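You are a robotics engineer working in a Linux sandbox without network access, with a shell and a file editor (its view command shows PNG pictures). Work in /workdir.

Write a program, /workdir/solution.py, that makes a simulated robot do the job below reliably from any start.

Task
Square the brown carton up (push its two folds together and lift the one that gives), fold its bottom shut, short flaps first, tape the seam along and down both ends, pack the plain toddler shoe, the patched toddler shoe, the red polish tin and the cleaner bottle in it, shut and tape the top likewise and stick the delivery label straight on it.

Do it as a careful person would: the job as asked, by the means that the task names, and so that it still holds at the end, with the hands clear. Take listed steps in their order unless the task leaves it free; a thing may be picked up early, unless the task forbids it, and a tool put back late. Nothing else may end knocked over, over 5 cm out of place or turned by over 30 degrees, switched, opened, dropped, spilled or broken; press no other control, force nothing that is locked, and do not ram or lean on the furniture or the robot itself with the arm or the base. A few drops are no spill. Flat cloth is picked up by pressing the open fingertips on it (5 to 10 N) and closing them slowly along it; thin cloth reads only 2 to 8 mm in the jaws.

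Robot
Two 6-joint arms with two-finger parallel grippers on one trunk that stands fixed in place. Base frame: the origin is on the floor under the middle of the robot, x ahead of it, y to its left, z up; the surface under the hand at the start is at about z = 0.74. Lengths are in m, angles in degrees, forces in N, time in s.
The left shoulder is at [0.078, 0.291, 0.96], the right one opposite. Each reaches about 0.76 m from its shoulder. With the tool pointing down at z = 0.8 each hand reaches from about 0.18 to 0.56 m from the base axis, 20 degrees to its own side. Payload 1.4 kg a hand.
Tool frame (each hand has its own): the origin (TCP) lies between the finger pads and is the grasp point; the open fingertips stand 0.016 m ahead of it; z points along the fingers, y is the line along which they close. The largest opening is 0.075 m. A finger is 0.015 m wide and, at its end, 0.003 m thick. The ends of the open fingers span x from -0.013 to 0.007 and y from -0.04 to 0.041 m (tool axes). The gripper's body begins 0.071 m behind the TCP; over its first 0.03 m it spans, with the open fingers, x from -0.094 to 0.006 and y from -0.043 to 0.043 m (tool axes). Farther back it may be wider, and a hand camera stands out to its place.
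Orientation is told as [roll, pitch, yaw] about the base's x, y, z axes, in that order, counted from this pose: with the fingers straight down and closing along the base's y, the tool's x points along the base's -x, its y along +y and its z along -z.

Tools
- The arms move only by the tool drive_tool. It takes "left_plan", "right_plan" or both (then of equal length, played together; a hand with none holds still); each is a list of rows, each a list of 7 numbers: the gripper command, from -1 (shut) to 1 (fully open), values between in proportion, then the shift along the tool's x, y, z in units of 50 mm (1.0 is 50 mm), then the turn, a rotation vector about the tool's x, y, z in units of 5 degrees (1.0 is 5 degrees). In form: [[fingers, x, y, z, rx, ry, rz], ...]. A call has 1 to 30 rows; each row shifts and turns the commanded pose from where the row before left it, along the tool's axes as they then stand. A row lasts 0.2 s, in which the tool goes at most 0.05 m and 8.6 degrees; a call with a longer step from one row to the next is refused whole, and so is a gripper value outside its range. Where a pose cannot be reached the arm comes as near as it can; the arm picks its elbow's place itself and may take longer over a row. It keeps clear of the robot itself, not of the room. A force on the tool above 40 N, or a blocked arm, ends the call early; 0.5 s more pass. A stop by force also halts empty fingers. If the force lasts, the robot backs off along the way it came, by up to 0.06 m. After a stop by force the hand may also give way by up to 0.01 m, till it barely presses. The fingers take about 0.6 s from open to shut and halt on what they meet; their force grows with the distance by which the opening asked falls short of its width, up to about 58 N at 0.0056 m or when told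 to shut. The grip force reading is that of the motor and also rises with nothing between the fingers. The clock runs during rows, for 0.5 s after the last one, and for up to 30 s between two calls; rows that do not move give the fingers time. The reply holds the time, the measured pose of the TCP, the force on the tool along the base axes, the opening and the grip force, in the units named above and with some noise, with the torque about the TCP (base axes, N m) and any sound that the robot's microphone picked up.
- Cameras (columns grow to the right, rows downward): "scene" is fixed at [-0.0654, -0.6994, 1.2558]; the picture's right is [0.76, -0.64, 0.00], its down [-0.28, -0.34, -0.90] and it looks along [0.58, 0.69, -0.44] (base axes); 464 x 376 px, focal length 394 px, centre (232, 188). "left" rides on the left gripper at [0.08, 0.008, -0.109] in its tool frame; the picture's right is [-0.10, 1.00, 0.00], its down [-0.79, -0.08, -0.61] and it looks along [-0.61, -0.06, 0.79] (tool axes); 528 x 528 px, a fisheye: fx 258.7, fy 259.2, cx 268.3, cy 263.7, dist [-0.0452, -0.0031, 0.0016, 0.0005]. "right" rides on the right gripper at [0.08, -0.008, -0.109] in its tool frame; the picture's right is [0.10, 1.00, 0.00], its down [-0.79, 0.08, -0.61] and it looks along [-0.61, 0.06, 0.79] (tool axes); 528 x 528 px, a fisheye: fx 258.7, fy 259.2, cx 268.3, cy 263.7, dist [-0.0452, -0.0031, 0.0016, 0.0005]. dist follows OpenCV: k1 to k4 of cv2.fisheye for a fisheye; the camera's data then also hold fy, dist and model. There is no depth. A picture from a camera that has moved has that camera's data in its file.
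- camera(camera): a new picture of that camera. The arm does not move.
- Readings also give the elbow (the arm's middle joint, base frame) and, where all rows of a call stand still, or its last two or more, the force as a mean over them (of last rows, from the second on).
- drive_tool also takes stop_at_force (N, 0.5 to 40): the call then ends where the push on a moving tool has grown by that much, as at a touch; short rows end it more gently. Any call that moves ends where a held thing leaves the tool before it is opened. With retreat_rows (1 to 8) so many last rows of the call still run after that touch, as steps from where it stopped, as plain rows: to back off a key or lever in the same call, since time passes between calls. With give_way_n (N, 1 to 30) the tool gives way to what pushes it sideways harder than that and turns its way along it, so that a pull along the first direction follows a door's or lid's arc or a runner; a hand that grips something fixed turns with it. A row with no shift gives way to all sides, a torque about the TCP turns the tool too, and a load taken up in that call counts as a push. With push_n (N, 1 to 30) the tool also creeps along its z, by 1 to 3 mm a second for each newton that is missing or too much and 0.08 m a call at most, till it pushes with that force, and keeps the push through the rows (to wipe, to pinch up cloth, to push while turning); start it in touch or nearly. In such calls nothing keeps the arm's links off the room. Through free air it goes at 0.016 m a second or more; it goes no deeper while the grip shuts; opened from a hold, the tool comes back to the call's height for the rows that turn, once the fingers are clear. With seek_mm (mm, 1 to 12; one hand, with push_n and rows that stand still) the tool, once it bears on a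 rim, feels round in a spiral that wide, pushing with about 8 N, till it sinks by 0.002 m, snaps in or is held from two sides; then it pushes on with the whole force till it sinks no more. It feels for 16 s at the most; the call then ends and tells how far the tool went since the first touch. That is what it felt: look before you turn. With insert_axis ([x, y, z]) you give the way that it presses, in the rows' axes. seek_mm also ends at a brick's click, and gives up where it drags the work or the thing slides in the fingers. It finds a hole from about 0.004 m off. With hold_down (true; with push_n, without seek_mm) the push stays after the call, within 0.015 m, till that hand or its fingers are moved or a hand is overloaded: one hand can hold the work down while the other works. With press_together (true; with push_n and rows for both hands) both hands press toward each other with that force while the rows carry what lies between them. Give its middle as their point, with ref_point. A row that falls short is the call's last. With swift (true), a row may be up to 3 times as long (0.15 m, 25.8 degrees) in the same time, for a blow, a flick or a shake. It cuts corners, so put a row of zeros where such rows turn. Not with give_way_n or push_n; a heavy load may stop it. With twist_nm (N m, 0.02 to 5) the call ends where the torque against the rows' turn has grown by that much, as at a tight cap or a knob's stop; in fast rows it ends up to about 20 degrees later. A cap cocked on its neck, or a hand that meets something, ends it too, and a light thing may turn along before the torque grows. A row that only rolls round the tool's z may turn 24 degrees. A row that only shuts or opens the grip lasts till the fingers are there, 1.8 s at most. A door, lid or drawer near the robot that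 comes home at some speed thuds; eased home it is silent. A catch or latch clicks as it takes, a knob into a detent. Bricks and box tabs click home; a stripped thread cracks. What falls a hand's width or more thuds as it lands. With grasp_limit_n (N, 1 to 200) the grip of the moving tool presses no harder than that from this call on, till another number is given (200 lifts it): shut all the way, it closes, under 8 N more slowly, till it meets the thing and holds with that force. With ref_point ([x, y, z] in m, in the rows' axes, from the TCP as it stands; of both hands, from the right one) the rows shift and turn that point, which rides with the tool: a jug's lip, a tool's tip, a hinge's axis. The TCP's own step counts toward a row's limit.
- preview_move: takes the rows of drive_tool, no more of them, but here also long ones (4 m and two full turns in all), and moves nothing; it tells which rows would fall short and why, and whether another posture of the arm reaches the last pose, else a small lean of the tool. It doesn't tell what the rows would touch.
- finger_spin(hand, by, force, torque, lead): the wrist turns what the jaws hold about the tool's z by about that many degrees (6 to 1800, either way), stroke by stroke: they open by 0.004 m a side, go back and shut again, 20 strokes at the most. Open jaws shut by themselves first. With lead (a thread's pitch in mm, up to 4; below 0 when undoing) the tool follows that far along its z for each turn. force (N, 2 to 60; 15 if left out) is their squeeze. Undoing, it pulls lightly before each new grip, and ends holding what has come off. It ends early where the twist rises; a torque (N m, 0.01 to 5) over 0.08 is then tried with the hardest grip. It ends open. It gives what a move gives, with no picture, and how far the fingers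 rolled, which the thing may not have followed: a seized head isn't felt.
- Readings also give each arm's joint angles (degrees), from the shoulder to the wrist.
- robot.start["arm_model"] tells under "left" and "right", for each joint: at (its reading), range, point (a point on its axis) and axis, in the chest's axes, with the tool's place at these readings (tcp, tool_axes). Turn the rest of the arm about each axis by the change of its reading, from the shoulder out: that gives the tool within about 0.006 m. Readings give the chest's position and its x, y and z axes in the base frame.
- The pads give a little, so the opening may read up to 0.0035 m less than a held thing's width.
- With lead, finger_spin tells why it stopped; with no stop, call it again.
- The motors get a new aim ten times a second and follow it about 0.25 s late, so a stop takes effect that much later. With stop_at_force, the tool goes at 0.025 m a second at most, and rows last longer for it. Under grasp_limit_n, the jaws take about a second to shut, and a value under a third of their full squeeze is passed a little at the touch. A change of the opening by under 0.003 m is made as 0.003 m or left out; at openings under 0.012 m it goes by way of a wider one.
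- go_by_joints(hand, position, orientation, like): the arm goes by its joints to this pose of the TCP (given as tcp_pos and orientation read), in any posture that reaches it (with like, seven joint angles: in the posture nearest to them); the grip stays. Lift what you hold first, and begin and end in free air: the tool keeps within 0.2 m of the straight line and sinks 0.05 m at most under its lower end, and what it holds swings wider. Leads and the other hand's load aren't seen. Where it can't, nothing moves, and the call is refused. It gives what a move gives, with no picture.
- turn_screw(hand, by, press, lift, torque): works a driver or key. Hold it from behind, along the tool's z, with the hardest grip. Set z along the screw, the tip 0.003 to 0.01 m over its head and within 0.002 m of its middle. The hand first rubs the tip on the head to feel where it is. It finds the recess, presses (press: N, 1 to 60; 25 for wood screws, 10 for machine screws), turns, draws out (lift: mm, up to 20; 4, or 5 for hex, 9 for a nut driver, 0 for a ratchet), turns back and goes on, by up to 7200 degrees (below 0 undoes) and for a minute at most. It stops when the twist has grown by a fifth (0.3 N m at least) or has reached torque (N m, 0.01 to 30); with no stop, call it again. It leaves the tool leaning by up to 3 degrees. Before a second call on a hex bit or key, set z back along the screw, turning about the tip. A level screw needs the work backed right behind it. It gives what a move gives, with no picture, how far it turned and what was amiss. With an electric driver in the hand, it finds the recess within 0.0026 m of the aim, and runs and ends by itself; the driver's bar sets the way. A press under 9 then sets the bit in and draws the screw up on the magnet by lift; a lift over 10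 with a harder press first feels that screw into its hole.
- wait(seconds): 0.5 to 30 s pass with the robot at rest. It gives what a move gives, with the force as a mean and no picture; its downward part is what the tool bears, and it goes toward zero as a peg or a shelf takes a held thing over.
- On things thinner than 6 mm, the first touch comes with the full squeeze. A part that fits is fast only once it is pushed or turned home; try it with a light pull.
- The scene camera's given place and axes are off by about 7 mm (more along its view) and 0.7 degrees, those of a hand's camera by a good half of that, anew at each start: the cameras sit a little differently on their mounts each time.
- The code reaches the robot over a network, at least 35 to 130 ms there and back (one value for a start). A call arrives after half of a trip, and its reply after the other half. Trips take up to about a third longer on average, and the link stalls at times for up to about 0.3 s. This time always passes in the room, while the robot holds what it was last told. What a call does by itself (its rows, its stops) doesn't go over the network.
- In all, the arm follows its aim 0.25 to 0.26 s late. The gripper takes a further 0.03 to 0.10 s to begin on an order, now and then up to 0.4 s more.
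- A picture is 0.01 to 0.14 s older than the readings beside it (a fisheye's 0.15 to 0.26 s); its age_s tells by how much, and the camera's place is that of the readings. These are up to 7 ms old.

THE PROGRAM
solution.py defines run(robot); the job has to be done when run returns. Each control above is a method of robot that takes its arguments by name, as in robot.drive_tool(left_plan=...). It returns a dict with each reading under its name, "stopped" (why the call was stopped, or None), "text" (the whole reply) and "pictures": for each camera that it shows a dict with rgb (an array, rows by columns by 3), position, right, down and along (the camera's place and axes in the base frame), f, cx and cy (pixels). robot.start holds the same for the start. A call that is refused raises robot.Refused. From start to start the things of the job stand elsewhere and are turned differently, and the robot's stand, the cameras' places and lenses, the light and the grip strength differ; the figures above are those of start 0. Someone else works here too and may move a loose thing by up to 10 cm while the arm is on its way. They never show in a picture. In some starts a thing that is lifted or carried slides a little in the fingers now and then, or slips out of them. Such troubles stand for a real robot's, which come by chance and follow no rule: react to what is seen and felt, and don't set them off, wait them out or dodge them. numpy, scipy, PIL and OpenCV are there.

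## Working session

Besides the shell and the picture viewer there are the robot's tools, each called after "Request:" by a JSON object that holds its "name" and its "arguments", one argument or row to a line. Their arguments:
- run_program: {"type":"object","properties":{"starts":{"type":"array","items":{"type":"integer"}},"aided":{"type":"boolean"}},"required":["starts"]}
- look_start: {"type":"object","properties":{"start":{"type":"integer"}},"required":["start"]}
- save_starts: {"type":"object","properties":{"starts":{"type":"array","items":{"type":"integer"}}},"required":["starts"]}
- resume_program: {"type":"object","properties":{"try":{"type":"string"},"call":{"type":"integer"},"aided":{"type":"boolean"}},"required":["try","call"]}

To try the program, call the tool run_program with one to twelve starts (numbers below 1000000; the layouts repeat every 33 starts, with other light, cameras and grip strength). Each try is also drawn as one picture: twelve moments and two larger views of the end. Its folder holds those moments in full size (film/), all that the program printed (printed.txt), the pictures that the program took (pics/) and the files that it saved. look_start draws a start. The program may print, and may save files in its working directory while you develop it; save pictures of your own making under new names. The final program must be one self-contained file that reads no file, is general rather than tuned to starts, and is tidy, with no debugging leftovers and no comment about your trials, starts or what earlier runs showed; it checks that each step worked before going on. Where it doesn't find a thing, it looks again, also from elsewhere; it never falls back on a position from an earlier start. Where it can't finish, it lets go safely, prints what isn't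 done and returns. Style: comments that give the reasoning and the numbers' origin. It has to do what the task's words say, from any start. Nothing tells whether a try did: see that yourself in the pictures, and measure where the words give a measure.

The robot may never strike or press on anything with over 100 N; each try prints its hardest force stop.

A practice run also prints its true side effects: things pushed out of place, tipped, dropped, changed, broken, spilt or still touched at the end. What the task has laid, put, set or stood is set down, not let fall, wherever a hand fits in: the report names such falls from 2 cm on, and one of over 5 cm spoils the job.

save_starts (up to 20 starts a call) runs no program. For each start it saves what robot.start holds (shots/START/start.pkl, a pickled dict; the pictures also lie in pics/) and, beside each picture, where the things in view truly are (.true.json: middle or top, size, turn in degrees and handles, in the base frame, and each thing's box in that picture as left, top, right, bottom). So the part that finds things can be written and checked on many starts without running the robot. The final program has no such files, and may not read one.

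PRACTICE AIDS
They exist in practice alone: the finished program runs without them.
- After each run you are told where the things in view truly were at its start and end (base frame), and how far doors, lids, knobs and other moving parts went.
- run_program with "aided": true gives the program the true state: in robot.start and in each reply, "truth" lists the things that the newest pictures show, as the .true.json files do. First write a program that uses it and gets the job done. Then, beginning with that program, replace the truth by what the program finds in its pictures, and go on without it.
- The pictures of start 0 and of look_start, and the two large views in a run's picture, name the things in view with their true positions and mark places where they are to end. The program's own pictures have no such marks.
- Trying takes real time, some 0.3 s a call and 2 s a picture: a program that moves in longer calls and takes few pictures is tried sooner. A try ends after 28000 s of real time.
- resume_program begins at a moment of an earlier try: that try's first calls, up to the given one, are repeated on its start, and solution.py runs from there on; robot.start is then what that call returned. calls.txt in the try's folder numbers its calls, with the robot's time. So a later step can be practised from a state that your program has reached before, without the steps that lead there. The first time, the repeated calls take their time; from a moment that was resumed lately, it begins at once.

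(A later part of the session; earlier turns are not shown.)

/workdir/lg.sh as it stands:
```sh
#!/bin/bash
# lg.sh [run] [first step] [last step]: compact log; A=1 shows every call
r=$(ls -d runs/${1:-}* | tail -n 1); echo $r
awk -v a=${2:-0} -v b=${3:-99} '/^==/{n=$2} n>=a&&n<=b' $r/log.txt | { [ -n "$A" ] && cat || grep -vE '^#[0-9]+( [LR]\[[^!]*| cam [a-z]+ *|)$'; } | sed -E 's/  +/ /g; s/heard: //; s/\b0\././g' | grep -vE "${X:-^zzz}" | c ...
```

```bash
cd /workdir; A=1 ./lg.sh "" 4 4| tail -n +18 | head -40;  ./lg.sh "" 5 | head -120
```

```text
#101 L[434,-58,768] F[-2,1,-2] o0 e[1,1,-2] R[421,-508,772] F[-3,1,0] o0 e[0,-1,0]
#102 L[433,-59,769] F[4,-2,-2] o0 e[0,0,-2] R[422,-508,772] F[-2,1,-1] o0 e[0,-1,0]
#103 L[432,-73,760] F[-4,2,2] o0 e[-1,0,1] R[421,-508,762] F[-1,0,1] o0 e[-1,-1,1]
#104 R[422,-475,818] F[2,-9,-1] o0 e[5,-23,2]
#105 R[425,-468,847] F[0,-9,0] o0 e[3,-23,5]
 fold 35 .404
#106 R[426,-462,865] F[1,-11,1] o0 e[3,-28,7]
 fold 42 .404
#107 R[428,-453,886] F[4,-14,4] o0 e[3,-32,13]
 fold 49 .402
#108 R[427,-418,892] F[-2,-4,1] o0 e[1,-12,6]
 fold 56 .37
#109 R[427,-398,900] F[-2,-4,0] o0 e[-1,-8,3]
 fold 63 .355
#110 R[427,-383,909] F[0,-4,1] o0 e[-1,-11,3]
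 fold 70 .345
#111 R[428,-362,917] F[-4,-3,0] o0 e[-2,-9,5]
 fold 77 .33
#112 R[421,-519,772] F[-5,4,2] o0 e[0,-2,1]
#113 R[419,-360,895] F[5,-6,0] o0 e[-1,-6,-2]
#114 R[424,-302,896] F[2,-7,2] o0 e[2,-15,-3]
#115 L[435,41,914] F[0,0,-2] o0 e[0,2,-3]
#116 R[424,-211,859] F[-1,-1,2] o0 e[0,-1,2]
#117 R[420,-419,955] F[-6,4,-2] o0 e[0,1,1]
#118 L[371,350,1177] F[-1,1,-5] o0 e[4,-4,-1]
#119 R[297,-232,981] F[2,0,2] o0 e[-1,-1,-2]
#121 cam right lew=25
#122 R[366,-326,983] F[-5,1,-2] o0 e[0,-2,1]
#124 cam right 
 carton .450 -.182 92 off 12 -44 -0 q0.60
runs/072_start7
== 5 stand it bottom up call 124 t222 cpu1
 best stand the carton up -8 1.15
TROUBLE the flap is not between the fingers | check_flap < stand_up
```

```bash
cd /workdir && ls && wc -l fin/*.py
```

```text
__pycache__
ba0.py
ba1.py
ba2.py
build.sh
dev
dry.py
dumptrue.py
ed.py
exp_pack.py
fin
fitk.py
go.py
last.sh
lay.py
lg.sh
mont.py
o1.py
o10.py
o11.py
o2.py
o3.py
o4.py
o5.py
o6.py
o7.py
o8.py
o9.py
off.py
pics
reach.py
runs
shape.py
shots
show.py
solution.py
src
st
start0
sv.py
t1.py
t2.py
t3.py
t_cal.py
t_find.py
t_fit.py
t_model.py
t_state.py
t_true.py
v
vlib.py
zoom.py
  204 fin/a_kin.py
   29 fin/b_cam.py
   57 fin/c_shape.py
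  235 fin/d_rig.py
   96 fin/e_calib.py
  251 fin/f_see.py
  208 fin/g_scene.py
  221 fin/h_goods.py
  269 fin/i_carton.py
  213 fin/j_seal.py
   62 fin/k_job.py
 1845 total
```

```bash
cd /workdir && cat fin/i_carton.py
```

```text
# Where the work is done: x, y and turn, and how far from the table's edge it has to be at least. These places lie
# where both arms reach; they were found by a search over the arms' joint ranges.
SQUARING = (0.43, -0.285, -90, 0.10)
FIRST_STAND = (0.385, -0.18, 108, 0.10)
SEALING = (0.415, -0.175, 122, 0.11)
TIPPING = (0.30, -0.15, 88, 0.02)
PACKING = (0.39, -0.29, 98, 0.10)
RELAY = (0.42, -0.06, 45, 0.06)
# In the flat carton's frame: its left fold, the crease at which the lower short wall begins, and its right fold.
LEFT_FOLD, LOWER_CREASE, RIGHT_FOLD = vec(-0.205, 0, 0), vec(0.035, 0, 0), vec(0.205, 0, 0)


def sliding(start, end):
    return [start.toward(end, share) for share in np.linspace(0, 1, 6)]


def fold_axes(lean, ahead):
    """In the flat carton's frame: the back of the shut fingers toward a fold, pointing to the right by `lean`."""
    return rot(vec(0, 1, 0), -lean) @ leaning(90, ahead)


def backstop(flat, ahead, out=0.0, up=0.0):
    """The left fingertips on the table at the left fold; they lean away, so that the rising wall has room."""
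    return flat @ tipped(LEFT_FOLD + vec(-out, 0, up + 0.0017), fold_axes(35, ahead))


def backstop_lean(scene, flat, *but):
    return best((0, 10, 20, -10, 30), lambda k: scene.rig.ease("left", [backstop(flat, k, 0.014, up) for up in (0.004, 0.06)], 0, "carton", *but),
                "reach the left fold")


def work_room(scene):
    """The room that the carton's squaring and sealing take, as balls."""
    flat = scene.spot(*SQUARING)
    poses = [backstop(flat, backstop_lean(scene, flat, "gun", *GOODS), 0.014, up) for up in (0, 0.06)]
    blocks = [(at @ Pose((0, 0, 0.007)), vec(0.207, 0.141, 0.007)) for at in sliding(level(*scene.places["carton"]), flat)[1:]]
    blocks += [(flat @ Pose(LEFT_FOLD, rot(vec(0, 1, 0), -135)) @ Pose((0.085, 0, 0)), vec(0.085, 0.141, 0.012)),  # the over-folded wall
               (flat @ Pose(RIGHT_FOLD + vec(0.03, 0, 0.05)), vec(0.025, 0.07, 0.05))]  # the right fingers
    blocks += [(scene.spot(*spot) @ Pose((0, 0, 0.02)), vec(0.14, 0.105, 0.02)) for spot in (FIRST_STAND, SEALING, PACKING)]
    return np.vstack([hand_balls("left", pose, 0) for pose in poses] + [block_balls(*block) for block in blocks])


def in_the_way(name, at, room, gap):
    return min(gap_to_block(room, *block) for block in bulk_blocks(THINGS[name], at)) < gap


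def put_gun_aside(scene):
    """The gun has to leave the carton's room, and to lie so that the hand can take it for taping."""
    room = work_room(scene)
    scene.home = level(*scene.places["gun"]) if scene.home is None else scene.home

    def suits(at, slack):
        return (grip_ease(scene, "right", "gun", at, GUN_WORK) > 0.6 + 15 * slack and not in_the_way("gun", at, room, 0.012 + slack)
                and fits(scene, "gun", at, 0.008 + slack))

    if not suits(level(*scene.places["gun"]), 0):
        places = (at for at in places_near(scene.home.shifted(vec(-0.05, -0.65 - scene.home.p[1], 0)), 0.16, 0.02, range(-20, 61, 10)) if suits(at, 0.012))
        carry(scene, "right", "gun", list(itertools.islice(places, 10)))
    scene.rest = level(*scene.places["gun"])
    scene.rig.park("right")


def put_goods_aside(scene):
    room = work_room(scene)
    for name in GOODS:
        at = level(*scene.places[name])
        if in_the_way(name, at, room, 0.012):
            turns = range(-90, 91, 30) if "shoe" in name else (0,)
            places = (to for to in places_near(at, 0.4, 0.025, turns)
                      if math.dist(to.p[:2], arm_base("left")[:2]) < 0.56 and fits(scene, name, to, 0.03) and not in_the_way(name, to, room, 0.025))
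            carry(scene, "left", name, list(itertools.islice(places, 40)))
    scene.rig.park("left")


def slide_flat(scene):
    """Drags the flat carton to its place under both hands' fingertips; only the pads' corners have any friction."""
    rig, to = scene.rig, scene.spot(*SQUARING)
    for _ in range(4):
        flat = scene.locate("carton", "right")
        if np.linalg.norm(flat.p - to.p) < 0.015 and abs(heading(to.r.T @ flat.r[:, 0])) < 5:
            return
        way = sliding(flat, to)

        def finger(h, at, lean, up=0.0):
            place = at.at((-0.155 if h == "left" else 0.12, 0, 0.008 + up))
            return tipped(place, leaning(heading(place - arm_base(h)), lean), EDGE_END)

        lean = {h: best((25, 35, 45, 50, 15), lambda k: rig.ease(h, [finger(h, at, k) for at in way], 0, "carton"), "reach the flat carton")
                for h in HANDS}
        rig.fingers(left=0, right=0)
        rig.approach(**{h: finger(h, flat, lean[h], 0.04) for h in HANDS})
        rig.settle(*HANDS)
        rig.move(speed=0.05, **{h: [finger(h, flat, lean[h]), finger(h, flat, lean[h]).pressing(-6 * UP)] for h in HANDS})
        # The soft wrists trail by the drag, some 3 N each, so they are led by that.
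        drag = {h: 2.5 * unit(finger(h, to, 0).p - finger(h, flat, 0).p) for h in HANDS}
        rig.move(speed=0.04, rest=2, **{h: [finger(h, at, lean[h]).pressing(drag[h] - 6 * UP) for at in way[1:]] for h in HANDS})
        rig.move(speed=0.06, **{h: [finger(h, to, lean[h]), finger(h, to, lean[h], 0.05)] for h in HANDS})
        scene.put("carton", (*to.p[:2], heading(to.r[:, 0])))
        rig.park("left")
    raise Trouble("the flat carton does not follow the fingers")


def feel_table(rig, hand):
    """Lowers the fingertips from 12 mm above the table onto it. Returns how far off its height was taken to be."""
    start = rig.goal[hand]
    if not rig.move(speed=0.008, stop_at_force=8, **{hand: start.shifted(-0.024 * UP)}):
        raise Trouble("the table is not felt")
    off = rig.pose(hand).at(FINGERTIP)[2] - start.at(FINGERTIP)[2] + 0.012
    rig.move(speed=0.05, rest=2, **{hand: start})
    for h in HANDS:
        rig.anchor(h)
    log("   table", hand, round(off, 4))
    return np.clip(off, -0.004, 0.004)


def square_up(scene):
    """The left fingertips back the left fold; the right ones push the right fold toward it and lift it."""
    rig, flat = scene.rig, level(*scene.places["carton"])
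    ahead = backstop_lean(scene, flat)

    def on_fold(angle, push=0.0, out=0.0):
        """The fingers square to the line between the folds, their tips, which alone have friction, on the right one."""
        fold = LOWER_CREASE + 2 * SHORT * vec(cs(angle)[0], 0, cs(angle)[1])
        line = unit(fold - LEFT_FOLD)
        r = fold_axes(math.degrees(math.asin(line[2])), 0)
        tip = fold + (0.008 + out) * line + min(0.012, 0.002 + angle / 1000) * r[:, 2] + (0.003 * line[2] + off["right"]) * UP
        return (flat @ tipped(tip, r)).pressing(-push * flat.r @ line)

    def on_wall(angle, push=0.0, radius=0.145):
        """The fingertips on the outside of the right wall; while it is low, its fold rides up their back."""
        r = fold_axes(np.interp(angle, (10, 40, 90, 135), (-20, -30, -30, -10)), np.interp(angle, (20, 80), (0, 18)))
        out = vec(cs(angle)[1], 0, -cs(angle)[0])
        return (flat @ tipped(LOWER_CREASE + radius * vec(cs(angle)[0], 0, cs(angle)[1]) + 0.005 * out + 0.004 * UP, r)).pressing(-push * flat.r @ out)

    rig.fingers(left=0, right=0)
    beside = {"left": backstop(flat, ahead, 0.014, 0.012), "right": flat @ tipped(RIGHT_FOLD + vec(0.02, 0, 0.012), fold_axes(0, 0))}
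    rig.approach(**{h: beside[h].shifted(0.04 * UP) for h in HANDS})
    rig.move(speed=0.06, **beside)
    off = {h: feel_table(rig, h) for h in HANDS}
    rig.move(**beside)
    rig.settle(*HANDS)
    rig.move(speed=0.02, rest=2, right=beside["right"].shifted((off["right"] - 0.008) * UP),
             left=[backstop(flat, ahead, out, up + off["left"]) for out, up in ((0.014, 0.002), (0, 0.002), (0, 0.0005))])
    # The folds lock each other: the whole carton tilts, till they give at some 15 to 20 N.
    rig.move(speed=0.04, right=[on_fold(2), on_fold(2, 5), on_fold(14, 5), on_fold(14, 14), on_fold(25, 10)])
    for angle in range(35, 80, 7):
        rig.move(speed=0.04, rest=2, right=on_fold(angle, np.interp(angle, (35, 77), (7, 4))))
        log("   fold", angle, np.linalg.norm(rig.pose("right").at(FINGERTIP) - flat.at(LEFT_FOLD)).round(3))
    # That leaves the fold some 4 cm high, so the fingers get under it. The creases keep only about 0.6 of a fold,
    # so the wall is then taken on to its stop at 135 degrees.
    rig.move(speed=0.06, right=[on_fold(60, 0, 0.02), on_fold(40, 0, 0.035), on_fold(20, 0, 0.035), on_wall(4, 0, 0.195)])
    rig.move(speed=0.04, rest=2, right=[on_wall(4), *(on_wall(angle, 2) for angle in range(15, 106, 15))])
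    rig.move(speed=0.08, left=[backstop(flat, ahead, 0.03, 0.03), backstop(flat, ahead, 0.11, 0.16)])
    rig.move(speed=0.04, rest=2, right=[on_wall(120, 2), on_wall(135, 2), on_wall(139, 4)])
    rig.move(speed=0.05, right=[on_wall(angle) for angle in (135, 120, 105, 90, 75)] + [on_wall(65, 0, 0.22)])
    middle = flat.at((LEFT_FOLD + LOWER_CREASE) / 2)
    scene.set_carton(Carton((*middle[:2], heading(-flat.r[:, 0])), True, OPEN, OPEN))
    rig.park("left")
    if abs(scene.locate_carton("right", shear_step=4).shear) > 20:
        raise Trouble("the carton has not stayed square")


def stand_up(scene, spot):
    """Stands the lying carton on its far end: the right hand pinches the upper flap at the near end and lifts it."""
    rig, carton, to = scene.rig, scene.carton, scene.spot(*spot)
    tube = Pose(carton.walls().p, rot_z(carton.place[2] - 90))  # x runs away from the robot
    edge = vec(carton.below, 0, -OUTSIDE[1])  # that it rolls on
    start, end = Pose(tube.at(edge), tube.r), to @ Pose((0, OUTSIDE[1], 0), rot_z(-90))

    def pinch(skew, angle, share=1.0, lift=0.0, bend=0.0):
        at = start.toward(end, share).shifted(lift * UP) @ Pose((0, 0, 0), rot(vec(0, 1, 0), angle)) @ Pose(-edge)
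        jaws = Pose((0.014 - FLAP, 0, 0), tool_axes(vec(cs(skew)[0], cs(skew)[1], 0), vec(0, -1, 0)))
        bent, straight = (at @ Pose((-WALL, 0, SHORT + 0.002), rot(vec(0, 1, 0), b)) @ jaws for b in (bend, 0))
        return bent if 0 < angle < 70 else Pose(straight.p, bent.r)

    # It hangs from the flap at 56 degrees, and is carried so. The flap's bend, which springs back, spares the wrist.
    way = ((0, 0, 0, 15), (8, 0, 0, 15), (25, 0.2, 0, 15), (42, 0.55, 0.005, 10), (56, 0.9, 0.015, 3), (56, 1, 0.015, 0),
           (58, 1, 0, 0), (70, 1, 0, -4), (80, 1, 0, -9), (90, 1, 0, -18))
    skew = best((-8, 0, 8, -16, 16), lambda k: 0.5 + margin("right", *(pinch(k, *step) for step in way)) / 16, "stand the carton up")
    way, away = [pinch(skew, *step) for step in way], pinch(skew, 90, 1, 0, -32) @ Pose((0, 0, -0.045))
    rig.fingers(right=0.05)
    rig.travel("right", way[0] @ Pose((0, 0, -0.045)))
    rig.settle("right")
    rig.move(speed=0.06, right=way[0])
    rig.fingers(rows=4, right=0)
    check_flap(rig)
    rig.load["right"] = Load(weight=1.3)
    rig.move(speed=0.08, spin=25, rest=1, right=way[1:-2])
    rig.load["right"] = NO_LOAD
    rig.fingers(right=0.012)  # past its balance it settles by itself, between loose fingers
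    rig.move(speed=0.06, spin=25, rest=1, right=way[-2:])
    rig.fingers(right=0.04)
    rig.move(speed=0.08, right=away)
    scene.set_carton(Carton((*to.p[:2], heading(to.r[:, 0])), False, carton.lower, carton.upper))
    scene.locate_carton("right", shear_step=3 * (carton.lower == OPEN))


def check_flap(rig):
    if not 0.001 < rig.opening("right") < 0.008:
        raise Trouble("the flap is not between the fingers")


def shift(scene, spot):
    """Moves the standing carton by its near long flap."""
    rig, to = scene.rig, scene.spot(*spot)
    for _ in range(3):
        carton = scene.carton
        box = carton.frame()
        if np.linalg.norm(box.p - to.p) < 0.012 and abs(heading(to.r.T @ box.r[:, 0])) < 4:
            return

        def pinch(at, lean, up=0.0):
            # Higher up, the wrist can't point straight down.
            return at @ Pose((0, SHORT + 0.001, carton.height() - 0.023 + up), rot(vec(1, 0, 0), -250 * up) @ leaning(180, lean))

        lean = best((0, 10, 20, 30, -10, 40), lambda k: 0.5 + margin("right", pinch(box, k), pinch(to, k)) / 10,
                    "reach the near flap")
        rig.fingers(right=0.05)
        rig.travel("right", pinch(box, lean, 0.05))
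        rig.move(speed=0.08, right=pinch(box, lean))
        rig.settle("right")
        rig.fingers(rows=4, right=0)
        check_flap(rig)
        rig.move(speed=0.05, spin=20, right=[pinch(at, lean, 0.005) for at in sliding(box, to)])
        rig.settle("right")
        rig.move(speed=0.05, right=pinch(to, lean))
        rig.fingers(right=0.04)
        rig.move(speed=0.08, right=pinch(to, lean, 0.05))
        scene.set_carton(carton.at((*to.p[:2], heading(to.r[:, 0]))))
        scene.locate_carton("right")


def tip_over(scene):
    """Lays the standing carton down, its open end toward the robot.

    Each hand's pads straddle an end wall's upper edge near the front, and make a pivot that it swings on.
    """
    rig, carton, edge = scene.rig, scene.locate_carton("right"), scene.spot(*TIPPING)
    far, high = OUTSIDE[1] + 0.066, carton.height() - 0.022  # the pivot, from the edge that the carton rolls on

    def pivot(angle):
        # Lifted, it hangs at 58 degrees; till then it is free to be carried to where it is to lie.
        c, s = cs(max(angle, 50))
        at = (carton.frame() @ Pose((0, 0.066, 0))).toward(edge @ Pose((0, far * c - high * s, 0)), min(angle / 45, 1))
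        return at.shifted((high * cs(angle)[0] + far * cs(angle)[1] + np.interp(angle, (0, 45, 55), (0, 0.008, 0))) * UP)

    def pad(h, at, ahead, gap=0.0, push=0.0):
        inward = -SIDE[h] * at.r[:, 0]
        along = inward * (0.85 if h == "left" else 0.75) - UP - at.r[:, 1] * ahead
        r = rot_z(-0.35 * (heading(at.r[:, 0]) - 90)) @ tool_axes(along, at.r[:, 1])
        corner = max((vec(x, -0.0375 * np.sign(r[:, 1] @ inward), 0.016) for x in (-0.008, 0.001)), key=lambda c: r @ c @ inward)
        return tipped(at.p - inward * (OUTSIDE[0] + gap), r, corner).pressing(push * inward)

    way = [pivot(angle) for angle in (0, 10, 20, 30, 40, 45, 50, 55, 62, 70, 80, 90)]
    ahead = {h: best(options, lambda k: 0.3 + margin(h, *(pad(h, at, k) for at in way)) / 10, "reach the carton's ends")
             for h, options in (("left", (0.25, 0.5, 0.75, 0.0)), ("right", (1.0, 0.75, 1.25, 0.5)))}
    rig.fingers(left=0.075, right=0.075)
    rig.approach(**{h: pad(h, way[0], ahead[h], 0.025).shifted(0.015 * UP) for h in HANDS})
    rig.move(speed=0.05, **{h: pad(h, way[0], ahead[h], 0.015) for h in HANDS})
    rig.settle(*HANDS)
    rig.move(speed=0.03, rest=2, **{h: [pad(h, way[0], ahead[h], 0, push) for push in (0, 8)] for h in HANDS})
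    rig.move(speed=0.05, spin=25, rest=2, **{h: [pad(h, at, ahead[h], 0, 8) for at in way[1:]] for h in HANDS})
    rig.move(speed=0.04, **{h: [pad(h, way[-1], ahead[h]), pad(h, way[-1], ahead[h], 0.03).shifted(0.015 * UP)] for h in HANDS})
    middle = edge.at((0, -carton.below - 0.008, 0))
    scene.set_carton(Carton((*middle[:2], heading(edge.r[:, 0])), True, SHUT, OPEN))
    rig.park("left")
    scene.locate_carton("right")
```

```bash
cd /workdir && cat fin/a_kin.py fin/b_cam.py fin/c_shape.py
```

```text
import collections
import functools
import itertools
import math
import numpy as np
import cv2
from scipy import ndimage, optimize, spatial
from scipy.spatial.transform import Rotation

UP = np.array([0.0, 0.0, 1.0])
TABLE_Z = 0.74
HANDS = ("left", "right")
SIDE = {"left": 1.0, "right": -1.0}
FINGERS_DOWN = np.diag([-1.0, 1.0, -1.0])  # the tool's axes at orientation [0, 0, 0]


def vec(*a):
    return np.array(a, float)


def unit(v):
    v = np.asarray(v, float)
    return v / math.sqrt(v @ v)


def cross(a, b):
    return vec(a[1] * b[2] - a[2] * b[1], a[2] * b[0] - a[0] * b[2], a[0] * b[1] - a[1] * b[0])


def cs(deg):
    return math.cos(math.radians(deg)), math.sin(math.radians(deg))


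def rot(axis, deg):
    x, y, z = unit(axis)
    c, s = cs(deg)
    k = 1 - c
    return np.array([[c + x * x * k, x * y * k - z * s, x * z * k + y * s],
                     [x * y * k + z * s, c + y * y * k, y * z * k - x * s],
                     [x * z * k - y * s, y * z * k + x * s, c + z * z * k]])


def rot_z(deg):
    return rot(UP, deg)


def wrap(deg):
    return (deg + 180.0) % 360.0 - 180.0


def heading(v):
    return math.degrees(math.atan2(v[1], v[0]))


def turn_between(r0, r1):
    """Rotation vector in degrees, in r0's axes, that takes r0 to r1."""
    return np.degrees(Rotation.from_matrix(r0.T @ r1).as_rotvec())


def from_rpy(rpy):
    return Rotation.from_euler("xyz", rpy, degrees=True).as_matrix() @ FINGERS_DOWN


def to_rpy(r):
    return Rotation.from_matrix(r @ FINGERS_DOWN).as_euler("xyz", degrees=True)


def tool_axes(z, x):
    """Tool axes with the fingers along z and the camera's side (tool x) as near to x as may be."""
    z = unit(z)
    x = unit(np.asarray(x, float) - np.dot(x, z) * z)
    return np.column_stack([x, cross(z, x), z])


# Link lengths and joint ranges, read off robot.start["arm_model"].
SHOULDER_Z, SHOULDER_R, UPPER_ARM = 0.96, 0.02, 0.264
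FOREARM = (0.245, 0.06)
WRIST_LINK, HAND_LENGTH, TCP_OFFSET = 0.074, 0.1663, 0.044
JOINT_LO = vec(-148, -88, 2, -88, 2, -118)
JOINT_HI = vec(173, 118, 175, 88, 178, 118)


def arm_base(hand):
    return vec(0.06, 0.3 * SIDE[hand], SHOULDER_Z)


def arm_frames(hand, q):
    """Points along the arm (shoulder, elbow, wrist pitch, wrist, TCP) and the tool's axes."""
    s, y = SIDE[hand], vec(0, 1, 0)
    r = rot_z(-s * q[0])
    shoulder = arm_base(hand) + r @ vec(SHOULDER_R, 0, 0)
    r = r @ rot(y, q[1])
    elbow = shoulder + r @ vec(0, 0, UPPER_ARM)
    r = r @ rot(y, q[2] - 90)
    pitch = elbow + r @ vec(FOREARM[0], 0, FOREARM[1])
    r = r @ rot(y, q[3])
    wrist = pitch + r @ vec(WRIST_LINK, 0, 0)
    r = r @ rot_z(s * (q[4] - 90)) @ rot(vec(1, 0, 0), -s * q[5])
    tcp = wrist + r @ vec(HAND_LENGTH, 0, -TCP_OFFSET)
    return [shoulder, elbow, pitch, wrist, tcp], r @ np.array([[0, 0, 1.0], [0, 1, 0], [-1, 0, 0]])


def joints_for(hand, pose):
    """Joint angles for a tool pose (elbow up, reaching forward), or None beyond the arm's length."""
    s, r = SIDE[hand], pose.r
    w = pose.p - HAND_LENGTH * r[:, 2] - TCP_OFFSET * r[:, 0] - arm_base(hand)
    yaw = math.atan2(w[1], w[0])
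    c, n = math.cos(yaw), math.sin(yaw)
    local = np.array([[c, n, 0], [-n, c, 0], [0, 0, 1.0]]) @ r
    z = local[:, 2]
    pitch = math.atan2(-z[2], z[0])
    if pitch < -math.pi / 2:
        pitch += 2 * math.pi
    swing = math.asin(max(-1.0, min(1.0, z[1])))
    out = math.hypot(w[0], w[1]) - SHOULDER_R - WRIST_LINK * math.cos(pitch)
    high = w[2] + WRIST_LINK * math.sin(pitch)
    span, fore = math.hypot(out, high), math.hypot(*FOREARM)
    bend = (span ** 2 - UPPER_ARM ** 2 - fore ** 2) / (2 * UPPER_ARM * fore)
    if abs(bend) >= 1:
        return None
    bend = math.acos(bend)
    q2 = math.atan2(out, high) - math.atan2(fore * math.sin(bend), UPPER_ARM + fore * math.cos(bend))
    q3 = bend + math.atan2(FOREARM[1], FOREARM[0])
    q4 = (pitch - q2 - q3 + 1.5 * math.pi) % (2 * math.pi) - math.pi
    below = vec(-math.sin(pitch), 0, -math.cos(pitch))
    roll = math.atan2(np.dot(cross(below, local[:, 0]), z), np.dot(below, local[:, 0]))
    return np.degrees([-s * yaw, q2, q3, q4, math.pi / 2 + s * swing, -s * roll])


def margin(hand, *poses):
    """Degrees left to the nearest joint stop in these tool poses; below 0 where one is out of reach."""
    least = 90.0
    for pose in poses:
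        q = joints_for(hand, pose)
        if q is None:
            return -90.0
        least = min(least, np.min(q - JOINT_LO), np.min(JOINT_HI - q), (q[2] - 20) / 2)  # the elbow is straight at 14
    return float(least)


class Trouble(Exception):
    """A step did not work out."""


class Pose:
    """A place and axes in the base frame; for a hand also the force that it is to press with there."""

    def __init__(self, p, r=np.eye(3), push=(0, 0, 0)):
        self.p, self.r, self.push = np.array(p, float), np.array(r, float), np.array(push, float)

    def __matmul__(self, other):
        return Pose(self.at(other.p), self.r @ other.r, self.push)

    def at(self, local):
        return np.asarray(local, float) @ self.r.T + self.p

    def local(self, points):
        return (np.asarray(points, float) - self.p) @ self.r

    def inverse(self):
        return Pose(-self.r.T @ self.p, self.r.T)

    def shifted(self, by):
        return Pose(self.p + by, self.r, self.push)

    def pressing(self, push):
        return Pose(self.p, self.r, push)

    def toward(self, other, share):
        turn = Rotation.from_rotvec(np.radians(turn_between(self.r, other.r)) * share).as_matrix()
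        return Pose(self.p + (other.p - self.p) * share, self.r @ turn, self.push + (other.push - self.push) * share)


def tool_pose(hand, q):
    points, r = arm_frames(hand, q)
    return Pose(points[-1], r)


def nudged(pose, by):
    return pose @ Pose(by[:3], Rotation.from_rotvec(np.radians(by[3:])).as_matrix())


class Arm:
    """Where an arm's hand and camera truly lie for its joint readings."""

    # The likely sizes of its errors (m and degrees): the joints' zeros, the place of its foot, the camera's mount.
    LIKELY = np.array([(0.6, 0.6, 0.6, 1.8, 1.8, 1.8), (0.0045, 0.0045, 0.0015, 0.3, 0.3, 0.01), (0.0035,) * 3 + (0.3,) * 3])

    def __init__(self, hand, mount, errors=np.zeros((3, 6))):
        foot = Pose(arm_base(hand))
        self.hand, self.zeros, self.mount = hand, errors[0], nudged(mount, errors[2])
        # Pictures of the table show the feet 1.2 mm low and leaning back by 0.85 degrees on average.
        self.stand = nudged(foot, errors[1] + vec(0, 0, -0.0012, 0, -0.85, 0)) @ foot.inverse()

    def unread(self, q):
        """What the readings leave out: the zeros, and half a degree of droop in a level wrist."""
        return self.zeros + vec(0, 0, 0, 0.5 * cs(q[1] + q[2] + q[3] - 90)[0], 0, 0)

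    def pose(self, q):
        return self.stand @ tool_pose(self.hand, q + self.unread(q))

    def readings(self, pose):
        q = joints_for(self.hand, self.stand.inverse() @ pose)
        return None if q is None else q - self.unread(q)


class Picture:
    """A hand camera's fisheye picture with its lens and pose: maps between pixels and places."""

    def __init__(self, data):
        self.rgb = np.asarray(data["rgb"])
        u, _, vt = np.linalg.svd(np.column_stack([data["right"], data["down"], data["along"]]))
        self.pose = Pose(data["position"], u @ vt)
        self.f = vec(data["f"], data["fy"])
        self.c = vec(data["cx"], data["cy"]) - 0.5  # the pixels' middles lie on whole numbers here
        self.angles = np.linspace(0, 1.6, 400)
        self.radii = self.angles * (1 + sum(k * self.angles ** (2 * i + 2) for i, k in enumerate(data["dist"])))

    def pixels(self, points):
        q = self.pose.local(points)
        out = np.maximum(np.hypot(q[..., :1], q[..., 1:2]), 1e-12)
        return q[..., :2] / out * np.interp(np.arctan2(out, q[..., 2:]), self.angles, self.radii) * self.f + self.c

    def rays(self, pixels):
        q = (np.asarray(pixels, float) - self.c) / self.f
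        out = np.maximum(np.hypot(q[..., :1], q[..., 1:]), 1e-12)
        angle = np.interp(out, self.radii, self.angles)
        return np.concatenate([q / out * np.sin(angle), np.cos(angle)], axis=-1) @ self.pose.r.T

    def sample(self, image, points):
        """The values of an image of this picture's size where the points show in it."""
        at = self.pixels(points).astype(np.float32)
        return cv2.remap(image, at[..., 0], at[..., 1], cv2.INTER_LINEAR)


def line_of_balls(a, b, radius, step=None):
    count = 2 + int(np.linalg.norm(np.subtract(b, a)) / (step or radius))
    balls = np.full((count, 4), radius)
    balls[:, :3] = a + np.arange(count)[:, None] / (count - 1) * np.subtract(b, a)
    return balls


@functools.lru_cache
def finger_balls(opening):
    """The two fingers, as balls (x, y, z, radius) in the tool frame. Each is a wedge, measured in the pictures."""
    balls = []
    for z, back, front, thick in ((0.0145, -0.007, 0.0, 0.003), (0.007, -0.014, 0.001, 0.0045), (0.0, -0.021, 0.002, 0.006),
                                  (-0.01, -0.031, 0.004, 0.008), (-0.02, -0.041, 0.005, 0.011),
                                  (-0.03, -0.051, 0.006, 0.015), (-0.04, -0.062, 0.008, 0.02), (-0.053, -0.09, 0.01, 0.026)):
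        for side in (-1, 1):
            y = side * (opening + thick) / 2
            balls.append(line_of_balls((back + thick / 2, y, z), (front - thick / 2, y, z), thick / 2, 0.012))
    return np.vstack(balls)


BODY_BALLS = np.vstack([line_of_balls((-0.088, y, -0.078), (-0.002, y, -0.078), 0.014, 0.018) for y in (-0.033, -0.011, 0.011, 0.033)]
                       + [line_of_balls((-0.044, 0, -0.11), (-0.044, 0, -0.175), 0.03, 0.02),  # the gripper's motor
                          line_of_balls((-0.01, 0, -0.11), (0.07, 0, -0.12), 0.008, 0.015), [[0.08, 0, -0.12, 0.02]]])  # camera


def placed(pose, balls):
    return np.column_stack([pose.at(balls[:, :3]), balls[:, 3]])


def balls_at(hand, q, opening, held=np.zeros((0, 4))):
    """The arm from the elbow on, the hand and what it holds, at joint angles q, in the base frame."""
    (shoulder, elbow, pitch, wrist, tcp), r = arm_frames(hand, q)
    motor = wrist + 0.06 * cross(unit(wrist - pitch), unit(cross(UP, shoulder - arm_base(hand))))
    return np.vstack([placed(Pose(tcp, r), np.vstack([finger_balls(round(opening, 3)), BODY_BALLS, held])),
                      line_of_balls(elbow, pitch, 0.04), line_of_balls(pitch, motor, 0.033), line_of_balls(wrist, motor, 0.032)])


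def hand_balls(hand, pose, opening, *held):
    return balls_at(hand, joints_for(hand, pose), opening, *held)


def gap_between(a, b):
    return float(np.min(spatial.distance.cdist(a[:, :3], b[:, :3]) - a[:, 3:] - b[:, 3]))


def gap_to_block(balls, block, half):
    out = np.abs(block.local(balls[:, :3])) - half
    return float(np.min(np.linalg.norm(np.maximum(out, 0), axis=1) + np.minimum(out.max(axis=1), 0) - balls[:, 3]))


def block_balls(block, half):
    """Balls that fill a box."""
    radius = max(min(half), 0.012)
    spans = [np.linspace(-1, 1, 2 + int(1.5 * (h - radius) / radius)) * (h - radius) if h > radius else (0,) for h in half]
    return np.array([(*block.at(middle), radius) for middle in itertools.product(*spans)])
```

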